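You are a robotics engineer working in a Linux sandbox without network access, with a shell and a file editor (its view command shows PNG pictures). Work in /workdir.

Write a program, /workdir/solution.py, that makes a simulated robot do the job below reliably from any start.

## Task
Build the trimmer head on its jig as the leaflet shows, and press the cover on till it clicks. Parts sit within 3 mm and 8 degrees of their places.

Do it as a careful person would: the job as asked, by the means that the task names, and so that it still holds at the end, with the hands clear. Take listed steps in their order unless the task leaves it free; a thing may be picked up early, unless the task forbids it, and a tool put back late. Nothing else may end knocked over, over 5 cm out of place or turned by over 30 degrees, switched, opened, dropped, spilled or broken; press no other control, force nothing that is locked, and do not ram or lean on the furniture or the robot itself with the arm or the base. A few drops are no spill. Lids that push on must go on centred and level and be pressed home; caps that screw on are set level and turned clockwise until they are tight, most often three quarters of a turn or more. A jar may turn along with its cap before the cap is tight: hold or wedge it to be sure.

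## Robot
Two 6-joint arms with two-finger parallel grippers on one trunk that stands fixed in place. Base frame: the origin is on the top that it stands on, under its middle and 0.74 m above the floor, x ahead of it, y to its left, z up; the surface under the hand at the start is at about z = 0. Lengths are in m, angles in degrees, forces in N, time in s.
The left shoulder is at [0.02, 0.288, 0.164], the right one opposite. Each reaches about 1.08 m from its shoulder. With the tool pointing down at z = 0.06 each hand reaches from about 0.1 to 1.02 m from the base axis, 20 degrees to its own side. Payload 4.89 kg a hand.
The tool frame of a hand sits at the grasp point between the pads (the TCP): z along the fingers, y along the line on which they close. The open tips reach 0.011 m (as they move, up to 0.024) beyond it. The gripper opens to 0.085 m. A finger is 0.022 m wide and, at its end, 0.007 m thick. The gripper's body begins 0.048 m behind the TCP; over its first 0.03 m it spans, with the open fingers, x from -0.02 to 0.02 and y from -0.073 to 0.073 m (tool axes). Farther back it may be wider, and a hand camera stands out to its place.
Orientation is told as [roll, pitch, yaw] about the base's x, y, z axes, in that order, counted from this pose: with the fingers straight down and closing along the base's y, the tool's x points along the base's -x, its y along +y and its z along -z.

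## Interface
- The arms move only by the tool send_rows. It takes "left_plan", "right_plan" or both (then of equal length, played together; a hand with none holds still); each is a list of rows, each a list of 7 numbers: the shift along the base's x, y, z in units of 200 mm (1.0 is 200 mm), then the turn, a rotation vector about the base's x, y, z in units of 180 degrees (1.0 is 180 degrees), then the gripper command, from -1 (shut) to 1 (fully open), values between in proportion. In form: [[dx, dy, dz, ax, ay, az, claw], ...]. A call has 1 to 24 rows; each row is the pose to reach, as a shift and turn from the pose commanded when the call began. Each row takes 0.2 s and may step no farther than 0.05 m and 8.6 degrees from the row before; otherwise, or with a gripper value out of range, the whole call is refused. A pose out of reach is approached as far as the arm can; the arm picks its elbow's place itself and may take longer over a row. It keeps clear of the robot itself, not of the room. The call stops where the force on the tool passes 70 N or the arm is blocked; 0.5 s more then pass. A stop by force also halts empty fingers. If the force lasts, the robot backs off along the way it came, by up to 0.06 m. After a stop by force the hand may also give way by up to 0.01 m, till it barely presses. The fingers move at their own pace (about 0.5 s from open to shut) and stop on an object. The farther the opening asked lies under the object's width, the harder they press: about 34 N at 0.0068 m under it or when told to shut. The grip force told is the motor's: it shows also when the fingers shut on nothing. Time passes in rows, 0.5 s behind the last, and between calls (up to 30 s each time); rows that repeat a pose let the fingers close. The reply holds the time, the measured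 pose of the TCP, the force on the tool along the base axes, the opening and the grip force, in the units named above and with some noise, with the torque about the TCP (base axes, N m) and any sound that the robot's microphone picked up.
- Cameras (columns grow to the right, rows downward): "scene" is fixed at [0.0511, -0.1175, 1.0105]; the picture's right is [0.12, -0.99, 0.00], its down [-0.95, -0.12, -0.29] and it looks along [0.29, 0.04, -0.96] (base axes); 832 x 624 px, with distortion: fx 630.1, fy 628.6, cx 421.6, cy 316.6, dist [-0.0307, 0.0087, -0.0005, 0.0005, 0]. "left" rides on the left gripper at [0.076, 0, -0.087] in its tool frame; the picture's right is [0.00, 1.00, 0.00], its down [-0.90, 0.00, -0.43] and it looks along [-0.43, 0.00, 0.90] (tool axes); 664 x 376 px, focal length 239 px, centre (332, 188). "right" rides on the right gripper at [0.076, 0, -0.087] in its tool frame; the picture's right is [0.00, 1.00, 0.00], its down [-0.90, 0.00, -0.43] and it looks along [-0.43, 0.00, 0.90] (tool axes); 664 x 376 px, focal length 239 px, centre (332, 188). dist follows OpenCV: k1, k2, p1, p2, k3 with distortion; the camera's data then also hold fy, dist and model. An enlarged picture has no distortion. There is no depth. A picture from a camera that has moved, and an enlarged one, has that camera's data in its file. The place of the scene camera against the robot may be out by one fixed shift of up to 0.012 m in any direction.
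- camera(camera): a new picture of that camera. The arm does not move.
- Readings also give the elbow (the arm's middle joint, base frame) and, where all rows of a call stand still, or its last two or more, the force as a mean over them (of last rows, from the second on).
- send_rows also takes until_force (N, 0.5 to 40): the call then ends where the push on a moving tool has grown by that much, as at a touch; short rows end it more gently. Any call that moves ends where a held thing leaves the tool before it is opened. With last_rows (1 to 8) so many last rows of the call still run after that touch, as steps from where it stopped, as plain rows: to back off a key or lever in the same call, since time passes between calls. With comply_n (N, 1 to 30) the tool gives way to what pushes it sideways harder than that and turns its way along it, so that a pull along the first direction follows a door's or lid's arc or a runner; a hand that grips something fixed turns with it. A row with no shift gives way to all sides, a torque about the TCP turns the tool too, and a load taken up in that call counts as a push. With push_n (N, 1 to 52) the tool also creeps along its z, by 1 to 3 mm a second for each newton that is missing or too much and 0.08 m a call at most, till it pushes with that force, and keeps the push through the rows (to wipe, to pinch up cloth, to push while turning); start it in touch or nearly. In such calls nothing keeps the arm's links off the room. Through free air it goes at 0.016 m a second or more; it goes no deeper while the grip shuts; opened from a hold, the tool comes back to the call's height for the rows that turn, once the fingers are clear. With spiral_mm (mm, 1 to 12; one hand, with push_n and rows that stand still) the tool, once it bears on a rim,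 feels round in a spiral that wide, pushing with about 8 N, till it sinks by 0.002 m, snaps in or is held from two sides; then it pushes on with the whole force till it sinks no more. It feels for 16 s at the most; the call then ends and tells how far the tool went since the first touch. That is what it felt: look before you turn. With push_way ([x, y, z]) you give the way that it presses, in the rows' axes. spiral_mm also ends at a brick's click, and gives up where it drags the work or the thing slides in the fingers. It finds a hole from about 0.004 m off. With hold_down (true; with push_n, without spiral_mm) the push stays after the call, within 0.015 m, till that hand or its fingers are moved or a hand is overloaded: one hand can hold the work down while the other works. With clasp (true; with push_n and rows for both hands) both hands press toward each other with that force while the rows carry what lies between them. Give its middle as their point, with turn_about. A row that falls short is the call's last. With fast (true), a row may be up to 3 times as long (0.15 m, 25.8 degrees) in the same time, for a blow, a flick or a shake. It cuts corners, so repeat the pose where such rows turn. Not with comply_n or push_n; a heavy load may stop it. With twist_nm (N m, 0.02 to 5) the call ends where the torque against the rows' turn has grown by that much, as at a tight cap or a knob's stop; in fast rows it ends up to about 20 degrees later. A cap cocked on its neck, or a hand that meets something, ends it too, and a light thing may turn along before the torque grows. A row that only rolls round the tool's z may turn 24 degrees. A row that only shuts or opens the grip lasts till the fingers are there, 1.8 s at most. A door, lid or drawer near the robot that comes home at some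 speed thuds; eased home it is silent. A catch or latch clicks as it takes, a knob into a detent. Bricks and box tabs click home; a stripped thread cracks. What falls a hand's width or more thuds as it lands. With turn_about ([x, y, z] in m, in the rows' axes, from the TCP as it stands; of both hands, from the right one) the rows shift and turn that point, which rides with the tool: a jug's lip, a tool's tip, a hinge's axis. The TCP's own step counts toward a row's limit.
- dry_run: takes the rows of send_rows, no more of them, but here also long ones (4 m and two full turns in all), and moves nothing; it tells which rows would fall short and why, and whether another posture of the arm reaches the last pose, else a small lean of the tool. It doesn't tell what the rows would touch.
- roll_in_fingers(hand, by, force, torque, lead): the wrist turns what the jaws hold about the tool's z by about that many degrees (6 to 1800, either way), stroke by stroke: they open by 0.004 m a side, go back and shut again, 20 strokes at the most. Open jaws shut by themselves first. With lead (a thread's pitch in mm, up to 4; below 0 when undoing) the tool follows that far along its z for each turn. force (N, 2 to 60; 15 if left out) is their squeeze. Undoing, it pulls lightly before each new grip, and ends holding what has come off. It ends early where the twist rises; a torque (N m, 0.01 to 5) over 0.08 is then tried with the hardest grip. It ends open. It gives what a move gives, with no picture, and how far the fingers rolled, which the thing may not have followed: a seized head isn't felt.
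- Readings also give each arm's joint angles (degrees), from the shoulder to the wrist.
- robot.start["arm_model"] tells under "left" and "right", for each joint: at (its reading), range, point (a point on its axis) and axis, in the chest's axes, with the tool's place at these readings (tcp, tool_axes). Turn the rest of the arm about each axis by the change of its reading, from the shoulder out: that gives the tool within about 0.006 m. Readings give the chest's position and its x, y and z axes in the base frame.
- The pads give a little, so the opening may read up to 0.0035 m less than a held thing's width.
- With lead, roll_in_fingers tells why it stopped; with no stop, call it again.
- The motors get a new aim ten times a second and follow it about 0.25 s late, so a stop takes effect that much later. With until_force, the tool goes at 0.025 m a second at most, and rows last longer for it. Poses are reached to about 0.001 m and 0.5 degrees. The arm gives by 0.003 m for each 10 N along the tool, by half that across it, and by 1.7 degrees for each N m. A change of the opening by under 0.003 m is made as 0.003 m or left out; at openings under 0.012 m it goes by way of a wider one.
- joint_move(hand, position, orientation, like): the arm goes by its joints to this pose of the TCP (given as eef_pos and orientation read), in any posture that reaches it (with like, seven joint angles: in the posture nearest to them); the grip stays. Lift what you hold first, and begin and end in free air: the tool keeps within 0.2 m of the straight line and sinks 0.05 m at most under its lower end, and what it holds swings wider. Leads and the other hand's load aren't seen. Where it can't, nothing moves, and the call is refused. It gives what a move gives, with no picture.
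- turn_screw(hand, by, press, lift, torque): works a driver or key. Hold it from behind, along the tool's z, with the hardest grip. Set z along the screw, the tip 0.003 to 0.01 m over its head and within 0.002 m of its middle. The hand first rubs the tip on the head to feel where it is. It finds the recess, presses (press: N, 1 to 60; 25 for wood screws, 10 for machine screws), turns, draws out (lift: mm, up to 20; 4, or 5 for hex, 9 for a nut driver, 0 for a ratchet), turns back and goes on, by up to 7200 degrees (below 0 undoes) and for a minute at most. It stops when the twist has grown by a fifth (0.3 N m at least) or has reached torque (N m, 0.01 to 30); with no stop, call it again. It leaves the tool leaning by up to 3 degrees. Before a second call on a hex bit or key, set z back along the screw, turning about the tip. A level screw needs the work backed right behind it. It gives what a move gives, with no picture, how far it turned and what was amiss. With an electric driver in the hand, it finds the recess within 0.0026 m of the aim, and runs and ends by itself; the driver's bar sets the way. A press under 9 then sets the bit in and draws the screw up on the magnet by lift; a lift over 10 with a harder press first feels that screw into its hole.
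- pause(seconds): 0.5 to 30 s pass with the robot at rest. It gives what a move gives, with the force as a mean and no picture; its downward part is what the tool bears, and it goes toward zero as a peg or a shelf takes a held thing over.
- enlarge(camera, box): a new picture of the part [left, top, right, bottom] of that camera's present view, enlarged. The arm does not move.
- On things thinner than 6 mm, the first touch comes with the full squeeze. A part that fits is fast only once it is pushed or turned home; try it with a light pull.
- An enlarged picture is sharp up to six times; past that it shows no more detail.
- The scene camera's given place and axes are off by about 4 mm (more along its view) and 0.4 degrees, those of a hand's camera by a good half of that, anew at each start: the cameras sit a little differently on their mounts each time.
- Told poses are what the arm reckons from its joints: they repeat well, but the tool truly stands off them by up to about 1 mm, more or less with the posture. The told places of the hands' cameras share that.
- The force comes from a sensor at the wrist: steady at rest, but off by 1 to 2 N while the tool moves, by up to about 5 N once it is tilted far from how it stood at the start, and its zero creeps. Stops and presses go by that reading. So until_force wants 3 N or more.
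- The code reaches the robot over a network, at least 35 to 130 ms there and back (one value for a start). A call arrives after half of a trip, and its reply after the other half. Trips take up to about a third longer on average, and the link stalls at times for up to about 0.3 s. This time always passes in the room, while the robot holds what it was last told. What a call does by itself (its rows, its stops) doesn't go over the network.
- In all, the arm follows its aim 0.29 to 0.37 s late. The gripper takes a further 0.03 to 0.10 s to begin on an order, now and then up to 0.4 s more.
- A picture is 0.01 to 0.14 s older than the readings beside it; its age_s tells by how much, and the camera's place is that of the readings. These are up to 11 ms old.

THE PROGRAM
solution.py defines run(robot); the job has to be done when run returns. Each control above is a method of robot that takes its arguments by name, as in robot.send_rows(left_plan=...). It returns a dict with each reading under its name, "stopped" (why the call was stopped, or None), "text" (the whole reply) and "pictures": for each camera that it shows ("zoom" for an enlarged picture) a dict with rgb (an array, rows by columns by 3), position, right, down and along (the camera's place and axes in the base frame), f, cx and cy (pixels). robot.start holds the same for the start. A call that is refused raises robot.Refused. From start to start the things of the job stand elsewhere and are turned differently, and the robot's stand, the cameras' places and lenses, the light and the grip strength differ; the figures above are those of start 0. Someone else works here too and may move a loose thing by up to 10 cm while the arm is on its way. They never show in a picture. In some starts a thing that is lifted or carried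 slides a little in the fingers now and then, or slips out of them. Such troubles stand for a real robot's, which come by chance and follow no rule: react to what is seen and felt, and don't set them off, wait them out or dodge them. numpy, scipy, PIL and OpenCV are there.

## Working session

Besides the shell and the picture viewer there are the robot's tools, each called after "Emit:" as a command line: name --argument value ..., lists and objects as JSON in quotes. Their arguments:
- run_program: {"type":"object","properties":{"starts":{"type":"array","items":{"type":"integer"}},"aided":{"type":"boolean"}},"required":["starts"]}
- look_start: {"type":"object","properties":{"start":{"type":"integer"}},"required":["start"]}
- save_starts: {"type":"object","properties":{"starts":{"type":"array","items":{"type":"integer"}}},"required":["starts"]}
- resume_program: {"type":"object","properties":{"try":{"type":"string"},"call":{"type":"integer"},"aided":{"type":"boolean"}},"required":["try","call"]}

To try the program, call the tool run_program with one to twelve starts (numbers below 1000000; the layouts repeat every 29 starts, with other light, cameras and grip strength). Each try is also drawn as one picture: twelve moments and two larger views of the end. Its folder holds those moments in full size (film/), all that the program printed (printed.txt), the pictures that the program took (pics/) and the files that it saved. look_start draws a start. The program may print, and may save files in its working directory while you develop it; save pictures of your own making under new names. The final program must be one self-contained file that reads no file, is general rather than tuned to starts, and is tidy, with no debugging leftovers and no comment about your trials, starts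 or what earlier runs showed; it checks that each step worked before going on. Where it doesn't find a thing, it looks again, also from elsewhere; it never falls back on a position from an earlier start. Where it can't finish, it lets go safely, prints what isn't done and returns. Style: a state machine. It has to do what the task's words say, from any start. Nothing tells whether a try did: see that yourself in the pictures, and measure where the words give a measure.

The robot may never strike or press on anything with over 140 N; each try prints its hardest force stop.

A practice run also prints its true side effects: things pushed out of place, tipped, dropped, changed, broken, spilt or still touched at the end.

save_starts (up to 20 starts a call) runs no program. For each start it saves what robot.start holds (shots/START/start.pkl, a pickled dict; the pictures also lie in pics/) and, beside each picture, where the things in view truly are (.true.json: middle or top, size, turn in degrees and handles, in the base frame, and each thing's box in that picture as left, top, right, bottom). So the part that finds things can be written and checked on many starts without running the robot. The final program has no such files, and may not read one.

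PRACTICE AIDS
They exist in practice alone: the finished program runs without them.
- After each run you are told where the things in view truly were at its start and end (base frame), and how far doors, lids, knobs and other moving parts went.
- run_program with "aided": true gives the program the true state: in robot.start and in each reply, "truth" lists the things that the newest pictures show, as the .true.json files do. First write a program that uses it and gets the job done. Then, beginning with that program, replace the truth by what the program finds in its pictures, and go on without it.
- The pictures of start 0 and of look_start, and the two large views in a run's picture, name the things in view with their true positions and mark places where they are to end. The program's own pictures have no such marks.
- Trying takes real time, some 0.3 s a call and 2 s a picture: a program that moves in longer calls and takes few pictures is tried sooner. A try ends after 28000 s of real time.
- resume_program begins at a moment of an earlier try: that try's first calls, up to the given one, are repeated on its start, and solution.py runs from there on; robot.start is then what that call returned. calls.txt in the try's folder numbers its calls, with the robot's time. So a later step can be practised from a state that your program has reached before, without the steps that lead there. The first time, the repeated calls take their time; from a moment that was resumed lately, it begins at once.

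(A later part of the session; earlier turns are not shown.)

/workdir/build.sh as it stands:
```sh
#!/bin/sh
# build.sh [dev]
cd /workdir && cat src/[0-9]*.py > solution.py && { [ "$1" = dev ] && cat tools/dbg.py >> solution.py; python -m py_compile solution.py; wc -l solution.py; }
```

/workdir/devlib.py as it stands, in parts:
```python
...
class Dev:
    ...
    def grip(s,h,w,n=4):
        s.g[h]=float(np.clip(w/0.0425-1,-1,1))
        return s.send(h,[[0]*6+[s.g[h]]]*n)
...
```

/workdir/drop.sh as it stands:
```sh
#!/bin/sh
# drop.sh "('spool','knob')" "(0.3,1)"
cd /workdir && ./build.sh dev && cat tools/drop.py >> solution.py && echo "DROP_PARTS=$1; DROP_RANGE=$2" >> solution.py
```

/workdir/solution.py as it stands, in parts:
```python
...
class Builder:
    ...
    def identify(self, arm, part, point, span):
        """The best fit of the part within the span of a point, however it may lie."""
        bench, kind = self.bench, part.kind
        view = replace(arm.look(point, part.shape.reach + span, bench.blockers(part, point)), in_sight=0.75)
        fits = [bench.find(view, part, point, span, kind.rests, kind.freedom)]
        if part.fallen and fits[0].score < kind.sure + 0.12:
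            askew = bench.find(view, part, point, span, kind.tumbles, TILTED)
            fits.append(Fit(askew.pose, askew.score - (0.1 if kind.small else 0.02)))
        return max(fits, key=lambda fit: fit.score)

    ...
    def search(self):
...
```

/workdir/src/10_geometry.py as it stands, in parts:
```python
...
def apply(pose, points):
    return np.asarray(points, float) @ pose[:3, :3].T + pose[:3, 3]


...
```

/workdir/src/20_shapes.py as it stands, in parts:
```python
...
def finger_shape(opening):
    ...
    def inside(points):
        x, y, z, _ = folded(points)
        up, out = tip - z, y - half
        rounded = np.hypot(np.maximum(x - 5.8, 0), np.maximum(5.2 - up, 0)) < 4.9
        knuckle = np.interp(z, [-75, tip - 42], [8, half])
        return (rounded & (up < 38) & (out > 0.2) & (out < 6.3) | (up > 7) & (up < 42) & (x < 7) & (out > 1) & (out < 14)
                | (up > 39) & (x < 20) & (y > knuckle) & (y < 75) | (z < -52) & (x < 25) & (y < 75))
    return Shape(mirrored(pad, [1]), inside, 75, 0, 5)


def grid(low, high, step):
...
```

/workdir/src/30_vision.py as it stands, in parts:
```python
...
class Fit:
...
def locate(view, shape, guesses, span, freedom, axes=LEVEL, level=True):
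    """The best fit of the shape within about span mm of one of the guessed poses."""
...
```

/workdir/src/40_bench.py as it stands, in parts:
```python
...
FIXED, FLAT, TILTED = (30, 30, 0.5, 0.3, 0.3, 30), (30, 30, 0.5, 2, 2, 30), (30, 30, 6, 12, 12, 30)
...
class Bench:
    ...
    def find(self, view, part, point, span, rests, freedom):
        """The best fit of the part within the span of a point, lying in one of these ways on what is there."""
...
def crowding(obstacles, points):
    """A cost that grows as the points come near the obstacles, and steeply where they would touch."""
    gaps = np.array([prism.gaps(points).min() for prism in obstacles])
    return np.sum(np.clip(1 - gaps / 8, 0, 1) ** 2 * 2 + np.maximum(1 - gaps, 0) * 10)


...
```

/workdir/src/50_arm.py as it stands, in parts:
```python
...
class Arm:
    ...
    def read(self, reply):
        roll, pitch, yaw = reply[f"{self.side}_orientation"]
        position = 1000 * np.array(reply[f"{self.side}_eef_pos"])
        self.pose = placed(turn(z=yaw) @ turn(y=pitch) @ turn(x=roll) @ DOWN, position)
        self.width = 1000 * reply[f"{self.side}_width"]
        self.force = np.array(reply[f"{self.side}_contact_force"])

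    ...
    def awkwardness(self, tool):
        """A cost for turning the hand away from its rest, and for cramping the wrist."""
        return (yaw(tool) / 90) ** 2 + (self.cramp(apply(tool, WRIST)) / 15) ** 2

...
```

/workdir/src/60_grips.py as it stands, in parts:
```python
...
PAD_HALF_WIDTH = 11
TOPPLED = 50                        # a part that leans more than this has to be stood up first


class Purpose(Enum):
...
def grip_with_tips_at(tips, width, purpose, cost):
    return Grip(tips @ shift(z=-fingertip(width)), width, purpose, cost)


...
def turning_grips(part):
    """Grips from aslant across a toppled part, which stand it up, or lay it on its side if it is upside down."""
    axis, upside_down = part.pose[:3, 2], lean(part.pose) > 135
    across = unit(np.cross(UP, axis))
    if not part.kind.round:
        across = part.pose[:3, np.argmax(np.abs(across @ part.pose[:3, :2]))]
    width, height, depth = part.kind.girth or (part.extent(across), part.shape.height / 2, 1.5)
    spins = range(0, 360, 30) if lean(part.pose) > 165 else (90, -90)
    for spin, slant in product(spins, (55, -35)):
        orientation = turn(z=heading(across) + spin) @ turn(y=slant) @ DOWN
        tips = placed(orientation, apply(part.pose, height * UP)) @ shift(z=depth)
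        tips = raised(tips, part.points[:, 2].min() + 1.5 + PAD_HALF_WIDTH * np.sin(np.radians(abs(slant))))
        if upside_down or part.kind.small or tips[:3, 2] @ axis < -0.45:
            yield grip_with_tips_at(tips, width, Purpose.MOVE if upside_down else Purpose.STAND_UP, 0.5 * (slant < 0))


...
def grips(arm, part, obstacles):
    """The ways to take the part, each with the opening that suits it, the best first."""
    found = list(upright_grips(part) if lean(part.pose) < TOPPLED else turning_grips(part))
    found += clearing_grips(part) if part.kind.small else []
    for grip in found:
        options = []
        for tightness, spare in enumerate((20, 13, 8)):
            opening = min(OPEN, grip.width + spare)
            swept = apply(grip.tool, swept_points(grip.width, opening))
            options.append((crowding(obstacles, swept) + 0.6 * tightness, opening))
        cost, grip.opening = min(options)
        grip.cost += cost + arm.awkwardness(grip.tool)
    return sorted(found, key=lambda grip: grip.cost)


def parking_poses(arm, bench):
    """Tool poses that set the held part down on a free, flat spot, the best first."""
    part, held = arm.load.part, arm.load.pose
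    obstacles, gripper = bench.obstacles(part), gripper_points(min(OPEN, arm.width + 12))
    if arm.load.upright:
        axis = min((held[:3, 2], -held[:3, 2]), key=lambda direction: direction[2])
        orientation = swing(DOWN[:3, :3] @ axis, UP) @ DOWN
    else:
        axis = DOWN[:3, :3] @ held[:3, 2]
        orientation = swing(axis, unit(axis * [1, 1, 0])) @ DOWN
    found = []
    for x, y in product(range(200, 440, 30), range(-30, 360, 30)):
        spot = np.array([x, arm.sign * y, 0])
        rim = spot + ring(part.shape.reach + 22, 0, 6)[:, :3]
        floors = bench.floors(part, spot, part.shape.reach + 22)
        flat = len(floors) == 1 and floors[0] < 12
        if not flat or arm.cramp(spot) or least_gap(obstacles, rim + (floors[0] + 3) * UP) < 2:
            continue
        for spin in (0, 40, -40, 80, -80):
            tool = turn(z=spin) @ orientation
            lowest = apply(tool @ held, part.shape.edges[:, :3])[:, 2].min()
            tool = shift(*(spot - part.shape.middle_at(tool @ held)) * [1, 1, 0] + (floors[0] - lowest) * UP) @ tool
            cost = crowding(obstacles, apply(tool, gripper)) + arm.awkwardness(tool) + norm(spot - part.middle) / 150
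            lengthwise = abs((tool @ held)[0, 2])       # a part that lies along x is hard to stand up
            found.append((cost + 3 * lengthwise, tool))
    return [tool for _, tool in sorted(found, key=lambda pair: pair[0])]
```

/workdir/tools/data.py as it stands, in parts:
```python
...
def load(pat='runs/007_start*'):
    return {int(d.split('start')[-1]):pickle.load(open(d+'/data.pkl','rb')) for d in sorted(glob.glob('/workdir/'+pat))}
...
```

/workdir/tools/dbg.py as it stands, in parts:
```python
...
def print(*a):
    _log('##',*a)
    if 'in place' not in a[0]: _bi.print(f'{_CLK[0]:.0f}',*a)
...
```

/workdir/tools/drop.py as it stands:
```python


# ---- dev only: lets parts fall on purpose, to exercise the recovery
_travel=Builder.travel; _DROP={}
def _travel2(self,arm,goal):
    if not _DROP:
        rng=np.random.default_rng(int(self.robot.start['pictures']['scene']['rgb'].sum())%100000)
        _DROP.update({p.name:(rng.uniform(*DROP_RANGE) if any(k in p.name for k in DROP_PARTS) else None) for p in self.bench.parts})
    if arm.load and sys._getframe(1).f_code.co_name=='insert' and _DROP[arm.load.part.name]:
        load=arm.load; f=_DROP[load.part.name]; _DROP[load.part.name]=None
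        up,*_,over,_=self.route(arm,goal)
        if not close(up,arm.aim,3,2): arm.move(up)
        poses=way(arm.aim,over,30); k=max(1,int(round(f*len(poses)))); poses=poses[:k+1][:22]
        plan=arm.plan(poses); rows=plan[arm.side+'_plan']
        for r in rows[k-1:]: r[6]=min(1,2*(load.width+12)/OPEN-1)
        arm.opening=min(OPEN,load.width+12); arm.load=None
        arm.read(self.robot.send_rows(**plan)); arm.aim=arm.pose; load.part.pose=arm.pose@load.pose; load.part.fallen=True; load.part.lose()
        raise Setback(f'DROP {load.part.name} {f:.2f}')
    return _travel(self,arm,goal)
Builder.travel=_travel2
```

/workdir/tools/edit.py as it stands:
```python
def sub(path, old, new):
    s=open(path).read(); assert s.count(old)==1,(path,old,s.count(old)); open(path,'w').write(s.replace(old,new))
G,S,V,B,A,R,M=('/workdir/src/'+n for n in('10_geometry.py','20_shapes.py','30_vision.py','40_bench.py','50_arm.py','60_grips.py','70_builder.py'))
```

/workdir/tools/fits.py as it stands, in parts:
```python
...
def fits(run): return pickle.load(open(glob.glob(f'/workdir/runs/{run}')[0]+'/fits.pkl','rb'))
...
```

```bash
cd /workdir && ls runs | tail -40 | tr '\n' ' '; echo; python - <<'E'
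import re,glob
vals=[]
for f in sorted(glob.glob('runs/01[0345]_*/log.txt')+glob.glob('runs/009_*/log.txt')):
    part=''
    for l in open(f):
        m=re.search(r'GRASP (.*) (left|right)',l)
        if m: part=m.group(1)
        m=re.search(r'grips \[\(([\d.]+), (\S+)',l)
        if m and float(m.group(1))>9: print(f.split('/')[1],part,m.group(1),m.group(2))
E
```

```text
009_start83 009_start84 010_start103 010_start104 010_start107 010_start108 010_start87 010_start92 010_start93 010_start94 010_start95 010_start97 010_start98 010_start99 011_start98 012_start98 013_start108 013_start109 013_start110 013_start111 013_start114 013_start115 013_start127 013_start98 014_start0 014_start12 014_start16 014_start2 014_start3 014_start5 014_start7 014_start9 015_start0 015_start12 015_start16 015_start2 015_start20 015_start21 015_start3 015_start9 
009_start61 cover 11.6 'fit',
009_start67 first eyelet 25.7 'fit',
014_start16 first eyelet 66.7 'stand
014_start16 first eyelet 66.8 'stand
014_start16 first eyelet 65.1 'stand
014_start16 first eyelet 66.5 'stand
014_start16 first eyelet 64.9 'stand
014_start16 first eyelet 65.2 'stand
014_start16 second eyelet 66.7 'move',
014_start16 second eyelet 61.4 'move',
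014_start16 second eyelet 57.3 'move',
014_start16 second eyelet 55.6 'move',
014_start16 second eyelet 55.3 'move',
014_start16 second eyelet 55.5 'move',
014_start16 second eyelet 59.1 'move',
014_start16 second eyelet 57.4 'move',
014_start16 second eyelet 55.2 'move',
014_start2 first eyelet 9.5 'move',
014_start2 spring 53.0 'fit',
014_start3 first eyelet 59.7 'move',
014_start3 first eyelet 60.5 'move',
014_start3 second eyelet 66.9 'stand
014_start3 second eyelet 71.9 'stand
014_start3 second eyelet 95.9 'stand
014_start3 second eyelet 84.2 'stand
014_start3 second eyelet 83.1 'stand
014_start3 second eyelet 81.6 'stand
014_start3 second eyelet 98.8 'stand
014_start3 second eyelet 81.7 'stand
014_start3 second eyelet 82.5 'stand
014_start7 second eyelet 97.5 'move',
014_start7 second eyelet 102.6 'move',
015_start0 second eyelet 38.9 'MOVE',
015_start0 second eyelet 40.0 'MOVE',
015_start0 second eyelet 38.1 'MOVE',
015_start16 second eyelet 11.8 'MOVE',
015_start16 knob 188.7 'STAND_UP',
015_start2 second eyelet 12.9 'MOVE',
015_start2 knob 28.5 'STAND_UP',
015_start20 second eyelet 13.9 'MOVE',
015_start20 spring 25.7 'FIT',
015_start20 spring 29.1 'FIT',
015_start20 spring 28.9 'FIT',
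015_start20 spring 28.6 'FIT',
015_start20 spring 26.9 'FIT',
015_start20 spring 28.1 'FIT',
015_start20 spring 27.7 'MOVE',
015_start3 second eyelet 12.8 'MOVE',
015_start3 spring 9.9 'MOVE',
```

```bash
cd /workdir && python - <<'E'
exec(open('/workdir/tools/edit.py').read())
print(G,S,V,B,A,R,M)
sub(M,'''            askew = bench.find(view, part, point, span, kind.tumbles, TILTED)
            fits.append(Fit(askew.pose, askew.score - (0.06 if kind.small else 0.02)))
''','''            askew = [bench.find(view, part, point, span, kind.tumbles, TILTED)]
            askew += [] if part.pose is None else [locate(view, part.shape, [part.pose], 6, TILTED)]
            fits += [Fit(fit.pose, fit.score - (0.06 if kind.small else 0.02)) for fit in askew]
''')
sub(R,'''TOPPLED = 50                        # a part that leans more than this has to be stood up first
''','''TOPPLED = 50                        # a part that leans more than this has to be stood up first
JAMMED = 60                         # a grip that costs this much would catch on something else
''')
sub(R,'''    return sorted(found, key=lambda grip: grip.cost)
''','''    return sorted((grip for grip in found if grip.cost < JAMMED), key=lambda grip: grip.cost)
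''')
E
./drop.sh "('spool','knob')" "(0.5,1.0)"; awk 'length>120{print FILENAME": "FNR": "length}' src/*.py
```

```text
/workdir/src/10_geometry.py /workdir/src/20_shapes.py /workdir/src/30_vision.py /workdir/src/40_bench.py /workdir/src/50_arm.py /workdir/src/60_grips.py /workdir/src/70_builder.py
1438 solution.py
src/20_shapes.py: 176: 121
```

Emit:
run_program --starts '[0,2,3,12,16,21]'

```text
start 0: the program ran to its end; ended at 280 s after 228 calls; force stops 0; side effects: none; picture: runs/016_start0/film.png
truly, at the start (base frame, m): head housing middle [0.445, 0.158, 0.03], turned -134.0 degrees; line eyelet middle [0.325, 0.238, 0.021], turned -4.0 degrees; line eyelet middle [0.219, 0.075, 0.011], turned -155.0 degrees; feed spring middle [0.24, -0.066, 0.01], turned 6.0 degrees; wound spool middle [0.481, -0.147, 0.028], turned 61.0 degrees; bump knob middle [0.318, -0.285, 0.025], turned -78.0 degrees; head cover middle [0.437, -0.318, 0.023], turned 165.0 degrees; head leaflet middle [0.645, 0.0, 0.133], turned -90.0 degrees; head jig middle [0.375, 0.0, 0.029], turned -90.0 degrees; head kit board middle [0.375, 0.0, 0.009], turned -90.0 degrees
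truly, at the end (base frame, m): head housing middle [0.375, -0.001, 0.058], turned -90.0 degrees; line eyelet middle [0.375, -0.044, 0.063], turned -90.0 degrees; wound spool middle [0.375, -0.001, 0.067], turned 57.0 degrees; bump knob middle [0.375, 0.0, 0.088], turned -56.0 degrees; head cover middle [0.375, -0.001, 0.078], turned 165.0 degrees; towel middle [0.338, 0.554, 0.022], its own corners [[0.307, 0.636, 0.003], [0.23, 0.559, 0.008], [0.449, 0.498, 0.003], [0.395, 0.624, 0.021]], 25% lying open
149 insert: DROP spool 0.59
201 insert: DROP knob 0.93
280 the head is built and its cover has clicked

start 2: the program ran to its end; ended at 291 s after 232 calls; force stops 0; side effects: none; picture: runs/016_start2/film.png
truly, at the start (base frame, m): head housing middle [0.405, 0.238, 0.03], turned -80.0 degrees; line eyelet middle [0.242, 0.129, 0.011], turned -165.0 degrees; line eyelet middle [0.361, 0.328, 0.021], turned -141.0 degrees; feed spring middle [0.228, -0.079, 0.01], turned 1.0 degrees; wound spool middle [0.425, -0.09, 0.028], turned -90.0 degrees; bump knob middle [0.333, -0.248, 0.025], turned -94.0 degrees; head cover middle [0.473, -0.246, 0.021], turned 68.0 degrees; head leaflet middle [0.635, 0.084, 0.133], turned -91.0 degrees; head jig middle [0.375, 0.05, 0.029], turned -90.0 degrees; head kit board middle [0.375, 0.05, 0.009], turned -90.0 degrees
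truly, at the end (base frame, m): head housing middle [0.376, 0.05, 0.058], turned -90.0 degrees; line eyelet middle [0.376, 0.007, 0.063], turned -91.0 degrees; wound spool middle [0.376, 0.05, 0.067], turned -93.0 degrees; bump knob middle [0.376, 0.051, 0.088], turned -171.0 degrees; head cover middle [0.376, 0.05, 0.078], turned 84.0 degrees; towel middle [0.338, 0.604, 0.022], its own corners [[0.307, 0.686, 0.003], [0.23, 0.609, 0.008], [0.449, 0.548, 0.003], [0.395, 0.674, 0.021]], 25% lying open
139 insert: DROP spool 0.93
211 insert: DROP knob 0.69
291 the head is built and its cover has clicked

start 3: the program ran to its end; ended at 284 s after 234 calls; force stops 0; side effects: none; picture: runs/016_start3/film.png
truly, at the start (base frame, m): head housing middle [0.41, 0.205, 0.03], turned -90.0 degrees; line eyelet middle [0.399, 0.279, 0.021], turned 13.0 degrees; line eyelet middle [0.259, 0.148, 0.021], turned -72.0 degrees; feed spring middle [0.239, 0.046, 0.01], turned 34.0 degrees; wound spool middle [0.425, -0.09, 0.028], turned -90.0 degrees; bump knob middle [0.315, -0.165, 0.025], turned -90.0 degrees; head cover middle [0.521, -0.235, 0.019], turned 7.0 degrees; head leaflet middle [0.616, 0.096, 0.133], turned -88.0 degrees; head jig middle [0.375, 0.05, 0.029], turned -90.0 degrees; head kit board middle [0.375, 0.05, 0.009], turned -90.0 degrees
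truly, at the end (base frame, m): head housing middle [0.375, 0.05, 0.058], turned -90.0 degrees; line eyelet middle [0.376, 0.007, 0.063], turned 90.0 degrees; wound spool middle [0.376, 0.051, 0.067], turned -91.0 degrees; bump knob middle [0.375, 0.051, 0.088], turned -130.0 degrees; head cover middle [0.375, 0.05, 0.078], turned 7.0 degrees; towel middle [0.338, 0.604, 0.022], its own corners [[0.307, 0.686, 0.003], [0.23, 0.609, 0.008], [0.449, 0.548, 0.003], [0.395, 0.674, 0.021]], 25% lying open
135 insert: DROP spool 0.92
204 insert: DROP knob 0.59
284 the head is built and its cover has clicked

start 12: the program ran to its end; ended at 370 s after 282 calls; force stops 0; side effects: none; picture: runs/016_start12/film.png
truly, at the start (base frame, m): head housing middle [0.455, 0.22, 0.03], turned 149.0 degrees; line eyelet middle [0.32, 0.212, 0.021], turned -15.0 degrees; line eyelet middle [0.326, 0.268, 0.021], turned -89.0 degrees; feed spring middle [0.268, -0.006, 0.02], turned 72.0 degrees; wound spool middle [0.425, -0.09, 0.028], turned -90.0 degrees; bump knob middle [0.337, -0.245, 0.025], turned 86.0 degrees; head cover middle [0.454, -0.232, 0.023], turned 61.0 degrees; head leaflet middle [0.645, 0.05, 0.133], turned -90.0 degrees; head jig middle [0.375, 0.05, 0.029], turned -90.0 degrees; head kit board middle [0.375, 0.05, 0.009], turned -90.0 degrees; towel middle [0.338, 0.604, 0.022], its own corners [[0.307, 0.686, 0.003], [0.23, 0.609, 0.008], [0.449, 0.548, 0.003], [0.395, 0.674, 0.021]], 25% lying open
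truly, at the end (base frame, m): head housing middle [0.375, 0.05, 0.058], turned 90.0 degrees; line eyelet middle [0.375, 0.006, 0.063], turned -92.0 degrees; bump knob middle [0.375, 0.05, 0.088], turned 59.0 degrees; head cover middle [0.375, 0.05, 0.078], turned 62.0 degrees; towel middle [0.338, 0.604, 0.022], its own corners [[0.307, 0.686, 0.003], [0.23, 0.609, 0.008], [0.449, 0.548, 0.003], [0.395, 0.674, 0.021]], 25% lying open
150 insert: DROP spool 1.00
255 grasp: the knob has been moved
259 inspect: the knob is not where it was
284 insert: DROP knob 0.93
370 the head is built and its cover has clicked

start 16: the program ran to its end; ended at 264 s after 198 calls; force stops 0; side effects: none; picture: runs/016_start16/film.png
truly, at the start (base frame, m): head housing middle [0.434, 0.184, 0.03], turned -80.0 degrees; line eyelet middle [0.277, 0.102, 0.021], turned -158.0 degrees; line eyelet middle [0.311, 0.16, 0.021], turned -105.0 degrees; feed spring middle [0.229, -0.026, 0.01], turned -93.0 degrees; wound spool middle [0.425, -0.14, 0.028], turned -90.0 degrees; bump knob middle [0.318, -0.155, 0.025], turned -138.0 degrees; head cover middle [0.319, -0.291, 0.023], turned -112.0 degrees; head leaflet middle [0.638, 0.045, 0.133], turned -90.0 degrees
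truly, at the end (base frame, m): head housing middle [0.375, 0.0, 0.058], turned -90.0 degrees; line eyelet middle [0.376, 0.043, 0.063], turned -90.0 degrees; line eyelet middle [0.375, -0.043, 0.063], turned -90.0 degrees; feed spring middle [0.375, 0.0, 0.052], turned -92.0 degrees; wound spool middle [0.417, -0.147, 0.047], turned 10.0 degrees; bump knob middle [0.318, -0.155, 0.025], turned -138.0 degrees; head cover middle [0.319, -0.291, 0.023], turned -112.0 degrees; towel middle [0.338, 0.554, 0.022], its own corners [[0.307, 0.636, 0.003], [0.23, 0.559, 0.008], [0.449, 0.498, 0.003], [0.395, 0.624, 0.021]], 25% lying open
30 insert: the housing slipped out of the fingers
166 insert: DROP spool 0.77
210 grasp: the spool is out of reach
219 grasp: the spool is out of reach
228 grasp: the spool is out of reach
232 grasp: the spool is out of reach
236 grasp: the spool is out of reach
246 grasp: the spool is out of reach
255 grasp: the spool is out of reach
259 grasp: the spool is out of reach
264 not done: spool, knob, cover

start 21: the program ran to its end; ended at 289 s after 226 calls; force stops 0; side effects: none; picture: runs/016_start21/film.png
truly, at the start (base frame, m): head housing middle [0.466, 0.195, 0.03], turned -139.0 degrees; line eyelet middle [0.348, 0.241, 0.021], turned 123.0 degrees; line eyelet middle [0.333, 0.096, 0.021], turned -90.0 degrees; feed spring middle [0.258, -0.174, 0.02], turned 49.0 degrees; wound spool middle [0.449, -0.16, 0.028], turned 2.0 degrees; bump knob middle [0.331, -0.208, 0.025], turned -135.0 degrees; head cover middle [0.428, -0.35, 0.02], turned 113.0 degrees; head leaflet middle [0.645, 0.0, 0.133], turned -90.0 degrees; head jig middle [0.375, 0.0, 0.029], turned -90.0 degrees; head kit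 board middle [0.375, 0.0, 0.009], turned -90.0 degrees
truly, at the end (base frame, m): head housing middle [0.375, 0.0, 0.058], turned -89.0 degrees; line eyelet middle [0.376, -0.044, 0.063], turned 90.0 degrees; wound spool middle [0.375, 0.0, 0.067], turned 28.0 degrees; bump knob middle [0.375, 0.001, 0.088], turned -75.0 degrees; head cover middle [0.375, 0.0, 0.078], turned 112.0 degrees; towel middle [0.338, 0.554, 0.022], its own corners [[0.307, 0.636, 0.003], [0.23, 0.559, 0.008], [0.449, 0.498, 0.003], [0.395, 0.624, 0.021]], 25% lying open
150 insert: DROP spool 0.61
204 insert: DROP knob 0.67
289 the head is built and its cover has clicked
```

```bash
cd /workdir && awk '$1>160' runs/016_start16/log.txt | grep -v "unreachable\|fit#.* find" | cut -c1-230 | head -60; grep -c unreachable runs/016_start16/log.txt; grep unreachable runs/016_start16/log.txt | head -5 | cut -c1-300; grep -l "STAND_UP" runs/016_*/log.txt
```

```text
 160.8    r n1  at [ 425.2 -140.2   81.7] rv[-0.2  0.1  0.2] err[ 0.1 -0.1 -0. ] w 52.5 F[ 0.3 -0.3  0.4]  
 162.7    r n6 {'until_force': 6} at [ 425.3 -140.2   59.2] rv[-0.2  0.1  0.2] err[ 0.2 -0.1  0.3] w 52.5 F[0.4 0.2 0.1]  
 162.7    fit#40 track spool 0.65 mid[ 425.  -140.1   28.2] lean 0.1 yaw 0.0 d[-0.1 -0.  -0.1]
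 164.3    r n2  at [ 425.2 -140.1   59.2] rv[ 0.2  0.2 -0.2] err[ 0.1 -0.   0.3] w 31.9 F[-0.1 -0.5  0.2]  
 164.3 INSERT spool right cpu 18
 165.9    r n3  at [ 425.2 -140.   141.9] rv[ 0.2  0.2 -0.2] err[ 0.1  0.1 -0.1] w 31.9 F[ 0.   0.4 -1.1]  
 165.9 ## insert: DROP spool 0.77
 165.9 RECOVER spool right cpu 18
 168.5    r n1  at [376.    0.2 141.9] rv[-0.2  0.2 -0.2] err[ 0.  -0.3 -0.1] w 43.5 F[ 0.3 -0.5  0. ]  
 168.5 SEARCH spool right cpu 18
 171.4    r n10  at [ 391.9 -191.   419.5] rv[ 0.1 10.9 -0. ] err[-0.1 -0.3  0.2] w 43.5 F[ 0.2  0.4 -0.4]  
 172.7    r n2  at [ 391.9 -191.   419.5] rv[ 0.1 10.9 -0. ] err[-0.  -0.2  0.1] w 84.7 F[ 0.2  0.2 -0.2]  
 175.1    l n8  at [391.9 187.3 421.4] rv[ 0.2 11.2  0.2] err[ 0.1 -0.1 -0.2] w 84.7 F[ 0.  -0.1  0.4]  
 175.1 INSPECT spool right cpu 20
 179.7    l n8  at [379.5 399.7 329.8] rv[-0.2  0.2  0.2] err[-0.5 -0.3 -0.2] w 84.7 F[-0.4  0.   0.3]  
 182.3    r n9  at [ 425.8 -156.7  113.3] rv[-0.   0.1  0.1] err[-0.3  0.   0.4] w 84.7 F[0.1 0.  0.3]  
 182.3    fit#45 identify spool 0.65 mid[ 426.9 -156.7   27.6] lean 179.9 yaw -134.9 d[ 0.7 -0.  -0.3]
 182.3 GRASP spool right cpu 22
 182.3    grips [(0.5, 'MOVE', 85.0, '[ 425.1 -156.6   36. ] rv[ -1.6 -35.   -4.9]'), (0.5, 'MOVE', 85.0, '[ 428.  -159.    35.3] rv[ 31.1  48.8 -59.8]')]
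 186.4    r n7  at [ 425.2 -157.2   76.2] rv[ -1.5 -35.   -4.8] err[ 0.1 -0.6 -0.1] w 84.7 F[-0.3 -0.2 -0.7]  
 186.4    fit#46 track spool 0.62 mid[ 427.2 -157.    27.7] lean 179.6 yaw -74.8 d[ 0.3 -0.3  0.2]
 187.5    r n1  at [ 425.2 -157.1   76.2] rv[ -1.5 -35.   -4.7] err[-0.3 -0.3 -0.1] w 84.7 F[-0.3 -0.2 -0.6]  
 190.4    r n11 {'until_force': 6} at [ 425.7 -157.    36. ] rv[ -1.5 -35.   -4.7] err[ 0.2 -0.2 -0.2] w 84.7 F[-0.1  0.  -0.6]  
 190.4    fit#47 track spool 0.56 mid[ 426.9 -157.    28.2] lean 179.6 yaw -74.8 d[-0.4 -0.   0.5]
 192.6    r n2  at [ 425.5 -156.9   36.5] rv[ -1.4 -35.   -4.8] err[ 0.  -0.1  0.3] w 73.7 F[-0.4 -0.2 -0.8]  
 192.6 SET_DOWN spool right cpu 22
 194.2    r n3  at [ 425.6 -157.3  105.2] rv[ -1.5 -35.   -4.8] err[ 0.1 -0.5 -0.1] w 73.7 F[ 0.  -0.1 -1.8]  
 197.9    r n15  at [ 412.  -158.   105.4] rv[ 38.3  45.8 -73.2] err[ 0.6 -0.3  0.1] w 73.7 F[ 0.7 -1.  -0.3]  
 199.5    r n4  at [ 411.3 -157.2   63.2] rv[ 38.3  45.8 -73.2] err[-0.1  0.5  0. ] w 73.7 F[ 0.9 -0.5  0.1]  
 201.3    r n5 {'until_force': 6} at [ 411.6 -157.    48.5] rv[ 38.3  45.8 -73.2] err[0.2 0.7 4.3] w 73.7 F[ 0.8 -0.9  1.3] stopped in row 5 (right hand): the force on the tool changed by as much as was asked; the commanded pose n
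 202.6    r n2  at [ 411.6 -157.    48.5] rv[ 38.3  45.8 -73.2] err[0. 0. 0.] w 84.1 F[ 0.6 -0.8  0.9]  
 203.7    r n2  at [ 410.8 -157.5  112.3] rv[ 38.4  45.6 -73.3] err[-0.8 -0.5  0.5] w 84.1 F[ 0.5 -0.6  0.3]  
 203.7 INSPECT spool right cpu 22
 204.7    r n1  at [ 411.  -157.6  117.8] rv[ 38.3  45.8 -73.2] err[-0.4 -0.4  0.2] w 84.1 F[ 0.8 -0.7  0.6]  
 208.4    r n15  at [ 410.7 -149.7  132.5] rv[ 0.   0.1 -0.2] err[ 0.5 -0.4  0.1] w 84.1 F[ 0.2  0.4 -0.3]  
 209.5    r n2  at [ 410.8 -149.8  132.5] rv[ 0.   0.1 -0.2] err[ 0.4 -0.4  0.1] w 84.1 F[ 0.2  0.5 -0.4]  
 209.5    fit#50 identify spool 0.55 mid[ 417.9 -146.9   46.3] lean 89.4 yaw -169.7 d[ 7.7  2.4 -1. ]
 209.5 GRASP spool right cpu 24
 209.5    grips []
 209.5 ## grasp: the spool is out of reach
 209.5 RECOVER spool right cpu 24
 212.3    r n1  at [ 410.7 -149.8  132.5] rv[ 0.   0.1 -0.2] err[ 0.3 -0.4  0.1] w 84.1 F[ 0.4  0.4 -0.4]  
 212.3 INSPECT spool right cpu 24
 215.1    r n10  at [ 379.6 -400.   329.9] rv[ 0.   0.1 -0.2] err[-0.4  0.  -0.1] w 84.1 F[ 0.5  0.4 -0.1]  
 218.8    l n15  at [ 417.4 -146.8  130.9] rv[-0.1  0.2  0.2] err[-0.6  0.1 -0.4] w 84.7 F[-0.4 -0.6  0.2]  
 218.8    fit#53 identify spool 0.52 mid[ 418.4 -146.7   45.5] lean 89.4 yaw -169.5 d[ 0.4  0.2 -0.8]
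 218.8 GRASP spool left cpu 26
 218.8    grips []
 218.8 ## grasp: the spool is out of reach
 218.8 RECOVER spool left cpu 26
 221.6    l n1  at [ 417.3 -146.8  130.9] rv[-0.2  0.2  0.2] err[-0.5  0.1 -0.3] w 84.7 F[-0.3 -0.5  0.1]  
 221.6 INSPECT spool left cpu 26
 225.3    l n15  at [379.9 399.5 329.6] rv[-0.2  0.2  0.2] err[-0.1 -0.5 -0.4] w 84.7 F[-0.3 -0.3 -0.2]  
 228.1    r n10  at [ 418.4 -146.4  130.1] rv[ 0.   0.1 -0.2] err[-0.1  0.3 -0.2] w 84.1 F[-0.2 -0.2 -0.2]  
 228.1    fit#56 identify spool 0.57 mid[ 418.2 -146.9   46.1] lean 89.4 yaw -169.5 d[-0.3 -0.2  0.8]
 228.1 GRASP spool right cpu 28
 228.1    grips []
 228.1 ## grasp: the spool is out of reach
 228.1 RECOVER spool right cpu 28
 230.8    r n1  at [ 418.4 -146.5  130.2] rv[ 0.   0.1 -0.2] err[-0.1  0.1 -0. ] w 84.1 F[-0.1 -0.3  0. ]  
0
runs/016_start12/log.txt
```

View /workdir/runs/016_start16/film.png

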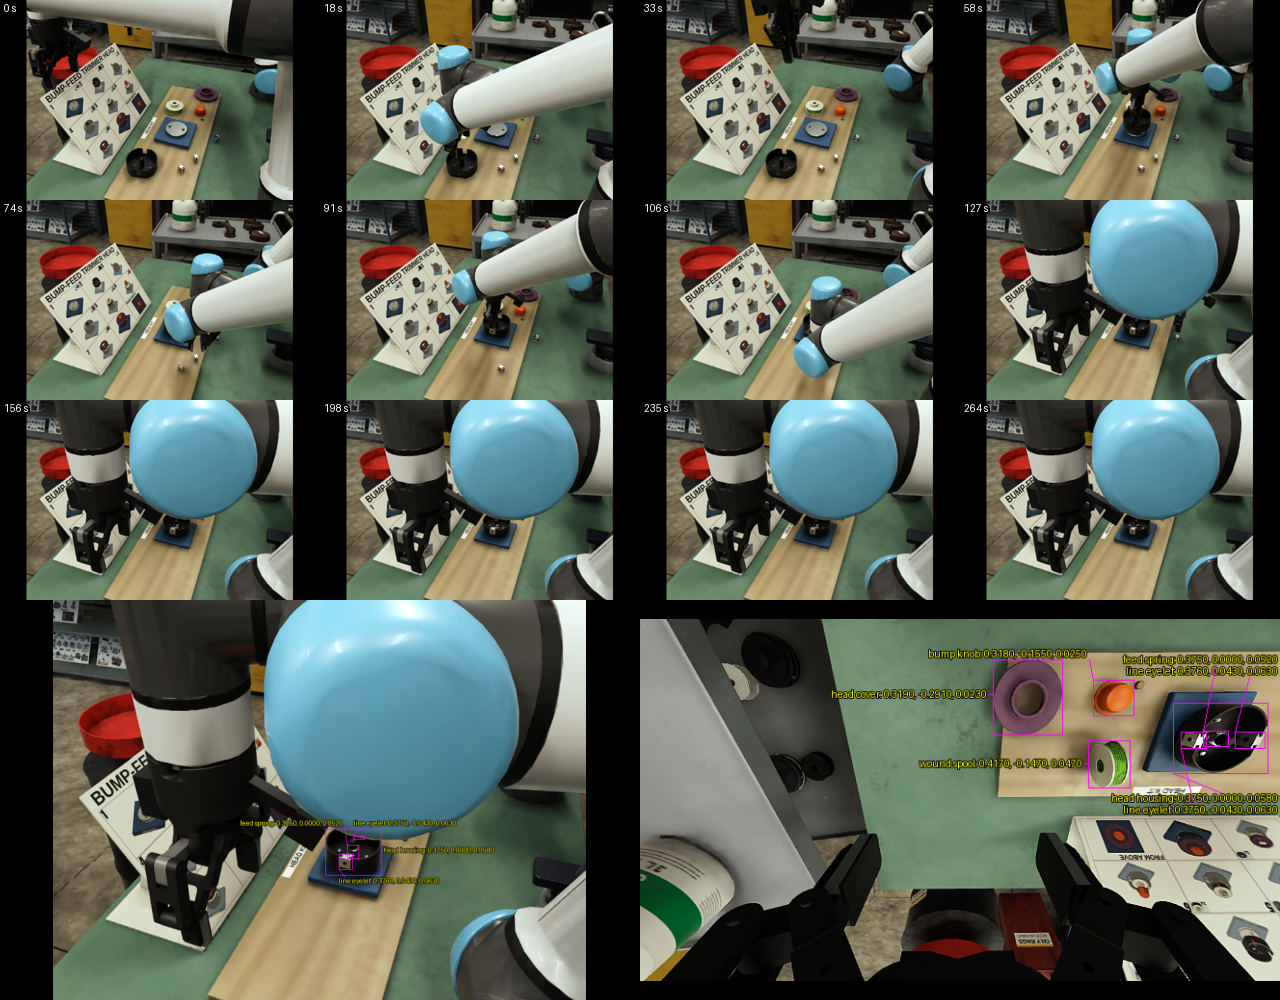

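```bash
cd /workdir && awk '$1>148' runs/016_start12/log.txt | grep  "grips\|##\|identify\|^ *[0-9.]* [A-Z]" | cut -c1-200 | head -60
python - <<'E'
exec(open('/workdir/tools/edit.py').read())
sub(R,'''    """Grips from aslant across a toppled part, which stand it up, or lay it on its side if it is upside down."""
''','''    """Grips across a toppled part that stand it up, or else lay it on its side where it can be stood up."""
''')
sub(R,'''    for spin, slant in product(spins, (55, -35)):
''','''    for spin, slant in product(spins, (55, -35) if upside_down or part.kind.small else (55, -35, 0)):
''')
sub(R,'''        if upside_down or part.kind.small or tips[:3, 2] @ axis < -0.45:
            yield grip_with_tips_at(tips, width, Purpose.MOVE if upside_down else Purpose.STAND_UP, 0.5 * (slant < 0))
''','''        stands_up = part.kind.small or not upside_down and tips[:3, 2] @ axis < -0.45
        cost = 0.5 * (slant < 0) + (0 if stands_up or upside_down else DETOUR)
        yield grip_with_tips_at(tips, width, Purpose.STAND_UP if stands_up else Purpose.MOVE, cost)
''')
sub(R,'''JAMMED = 60 ''','''DETOUR = 12                         # the cost of a grip that only moves a toppled part
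JAMMED = 60 ''')
sub(R,'''            cost = crowding(obstacles, apply(tool, gripper)) + arm.awkwardness(tool) + norm(spot - part.middle) / 150
            lengthwise = abs((tool @ held)[0, 2])       # a part that lies along x is hard to stand up
            found.append((cost + 3 * lengthwise, tool))
    return [tool for _, tool in sorted(found, key=lambda pair: pair[0])]
''','''            cost = crowding(obstacles, apply(tool, gripper)) + arm.awkwardness(tool) + norm(spot - part.middle) / 150
            found.append((cost, tool))
    found = sorted(found, key=lambda pair: pair[0])[:60]
    if not arm.load.upright:
        found = [(cost + min([JAMMED] + [grip.cost for grip in grips(arm, replace(part, pose=tool @ held), obstacles)
                                         if grip.purpose is Purpose.STAND_UP]), tool) for cost, tool in found]
    return [tool for _, tool in sorted(found, key=lambda pair: pair[0])]
''')
sub(S,'''        return (rounded & (up < 38) & (out > 0.2) & (out < 6.3) | (up > 7) & (up < 42) & (x < 7) & (out > 1) & (out < 14)
                | (up > 39) & (x < 20) & (y > knuckle) & (y < 75) | (z < -52) & (x < 25) & (y < 75))
''','''        return (rounded & (up < 38) & (out > 0.2) & (out < 6.3)
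                | (up > 7) & (up < 42) & (x < 7) & (out > 1) & (out < 14)
                | (up > 39) & (x < 20) & (y > knuckle) & (y < 75)
                | (z < -52) & (x < 25) & (y < 75))
''')
E
```

```text
 148.2 INSERT spool right cpu 17
 149.6 ## insert: DROP spool 1.00
 149.6 RECOVER spool right cpu 17
 153.0 SEARCH spool right cpu 17
 160.4 INSPECT spool right cpu 19
 167.9    fit#43 identify spool 0.71 mid[ 361.9 -140.1   26.9] lean 179.7 yaw 150.0 d[-0.5 -0.5  0.3]
 167.9 GRASP spool right cpu 21
 167.9    grips [(0.5, 'MOVE', 85.0, '[ 360.1 -140.    35.5] rv[ -0.4 -35.   -1.3]'), (0.6, 'MOVE', 85.0, '[ 360.3 -140.9   35.5] rv[  8.8 -34.3  27.8]')]
 178.8 SET_DOWN spool right cpu 22
 190.4 INSPECT spool right cpu 22
 196.4    fit#48 identify spool 0.50 mid[ 347.  -150.6   46. ] lean 89.2 yaw -10.9 d[-2.9 -0.8 -0.8]
 196.4 GRASP spool right cpu 24
 196.4    grips [(1.2, 'STAND_UP', 85.0, '[ 347.6 -147.2   47.7] rv[ 47.8  39.8 -91.7]'), (1.3, 'STAND_UP', 85.0, '[ 347.8 -146.5   48.4] rv[ 24.3 -29.1  76.9]')]
 210.0 SET_DOWN spool right cpu 24
 220.9 INSPECT spool right cpu 24
 225.1 GRASP spool right cpu 25
 225.1    grips [(0.0, 'FIT', 52, '[ 318.3 -148.9   58.2] rv[-0. -0. -0.]'), (0.0, 'FIT', 52, '[ 318.3 -148.9   58.2] rv[-0. -0. 15.]')]
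 233.9 INSERT spool right cpu 25
 243.2 RELEASE spool right cpu 26
 245.6 CHECK spool right cpu 26
 248.3 ## the spool is in place
 248.3 INSPECT knob right cpu 26
 251.2 GRASP knob right cpu 26
 251.2    grips [(0.0, 'FIT', 62, '[ 336.7 -245.3   38.9] rv[-0.  0. -0.]'), (0.1, 'FIT', 62, '[ 336.7 -245.3   38.9] rv[-0.  0. 15.]')]
 255.2 ## grasp: the knob has been moved
 255.2 RECOVER knob right cpu 28
 256.6 INSPECT knob right cpu 28
 259.4 ## inspect: the knob is not where it was
 259.4 RECOVER knob right cpu 28
 260.6 SEARCH knob right cpu 28
 266.1 INSPECT knob right cpu 28
 272.0 GRASP knob right cpu 28
 272.0    grips [(0.0, 'FIT', 62, '[ 368.2 -155.1   39. ] rv[-0.  0. -0.]'), (0.1, 'FIT', 62, '[ 368.2 -155.1   39. ] rv[-0.  0. 15.]')]
 282.8 INSERT knob right cpu 30
 284.5 ## insert: DROP knob 0.93
 284.5 RECOVER knob right cpu 30
 288.3 SEARCH knob right cpu 30
 295.4 INSPECT knob right cpu 30
 302.0 GRASP knob left cpu 30
 302.0    grips [(0.1, 'FIT', 62, '[ 359.6 -132.8   38.7] rv[ 0.  0. -0.]'), (0.1, 'FIT', 62, '[ 359.6 -132.8   38.7] rv[  0.   0. -15.]')]
 312.4 INSERT knob left cpu 31
 320.7 RELEASE knob left cpu 32
 323.0 CHECK knob left cpu 32
 325.8 ## the knob is in place
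 325.8 INSPECT cover left cpu 32
 331.6 GRASP cover right cpu 32
 331.6    grips [(0.0, 'FIT', 77, '[ 453.5 -232.3   42.2] rv[-0. -0. -0.]'), (0.0, 'FIT', 77, '[ 453.5 -232.3   42.2] rv[-0. -0. 15.]')]
 340.9 INSERT cover right cpu 33
 352.0 PRESS cover right cpu 34
 360.4 RELEASE cover right cpu 34
 362.7 CHECK cover right cpu 34
 366.5 ## the cover is in place
 366.5 FINISH  right cpu 34
 370.2 ## the head is built and its cover has clicked
```

```bash
cd /workdir && ./drop.sh "('spool','knob')" "(0.5,1.0)"; awk 'length>120{print FILENAME": "FNR": "length}' src/*.py
```

```text
1445 solution.py
```

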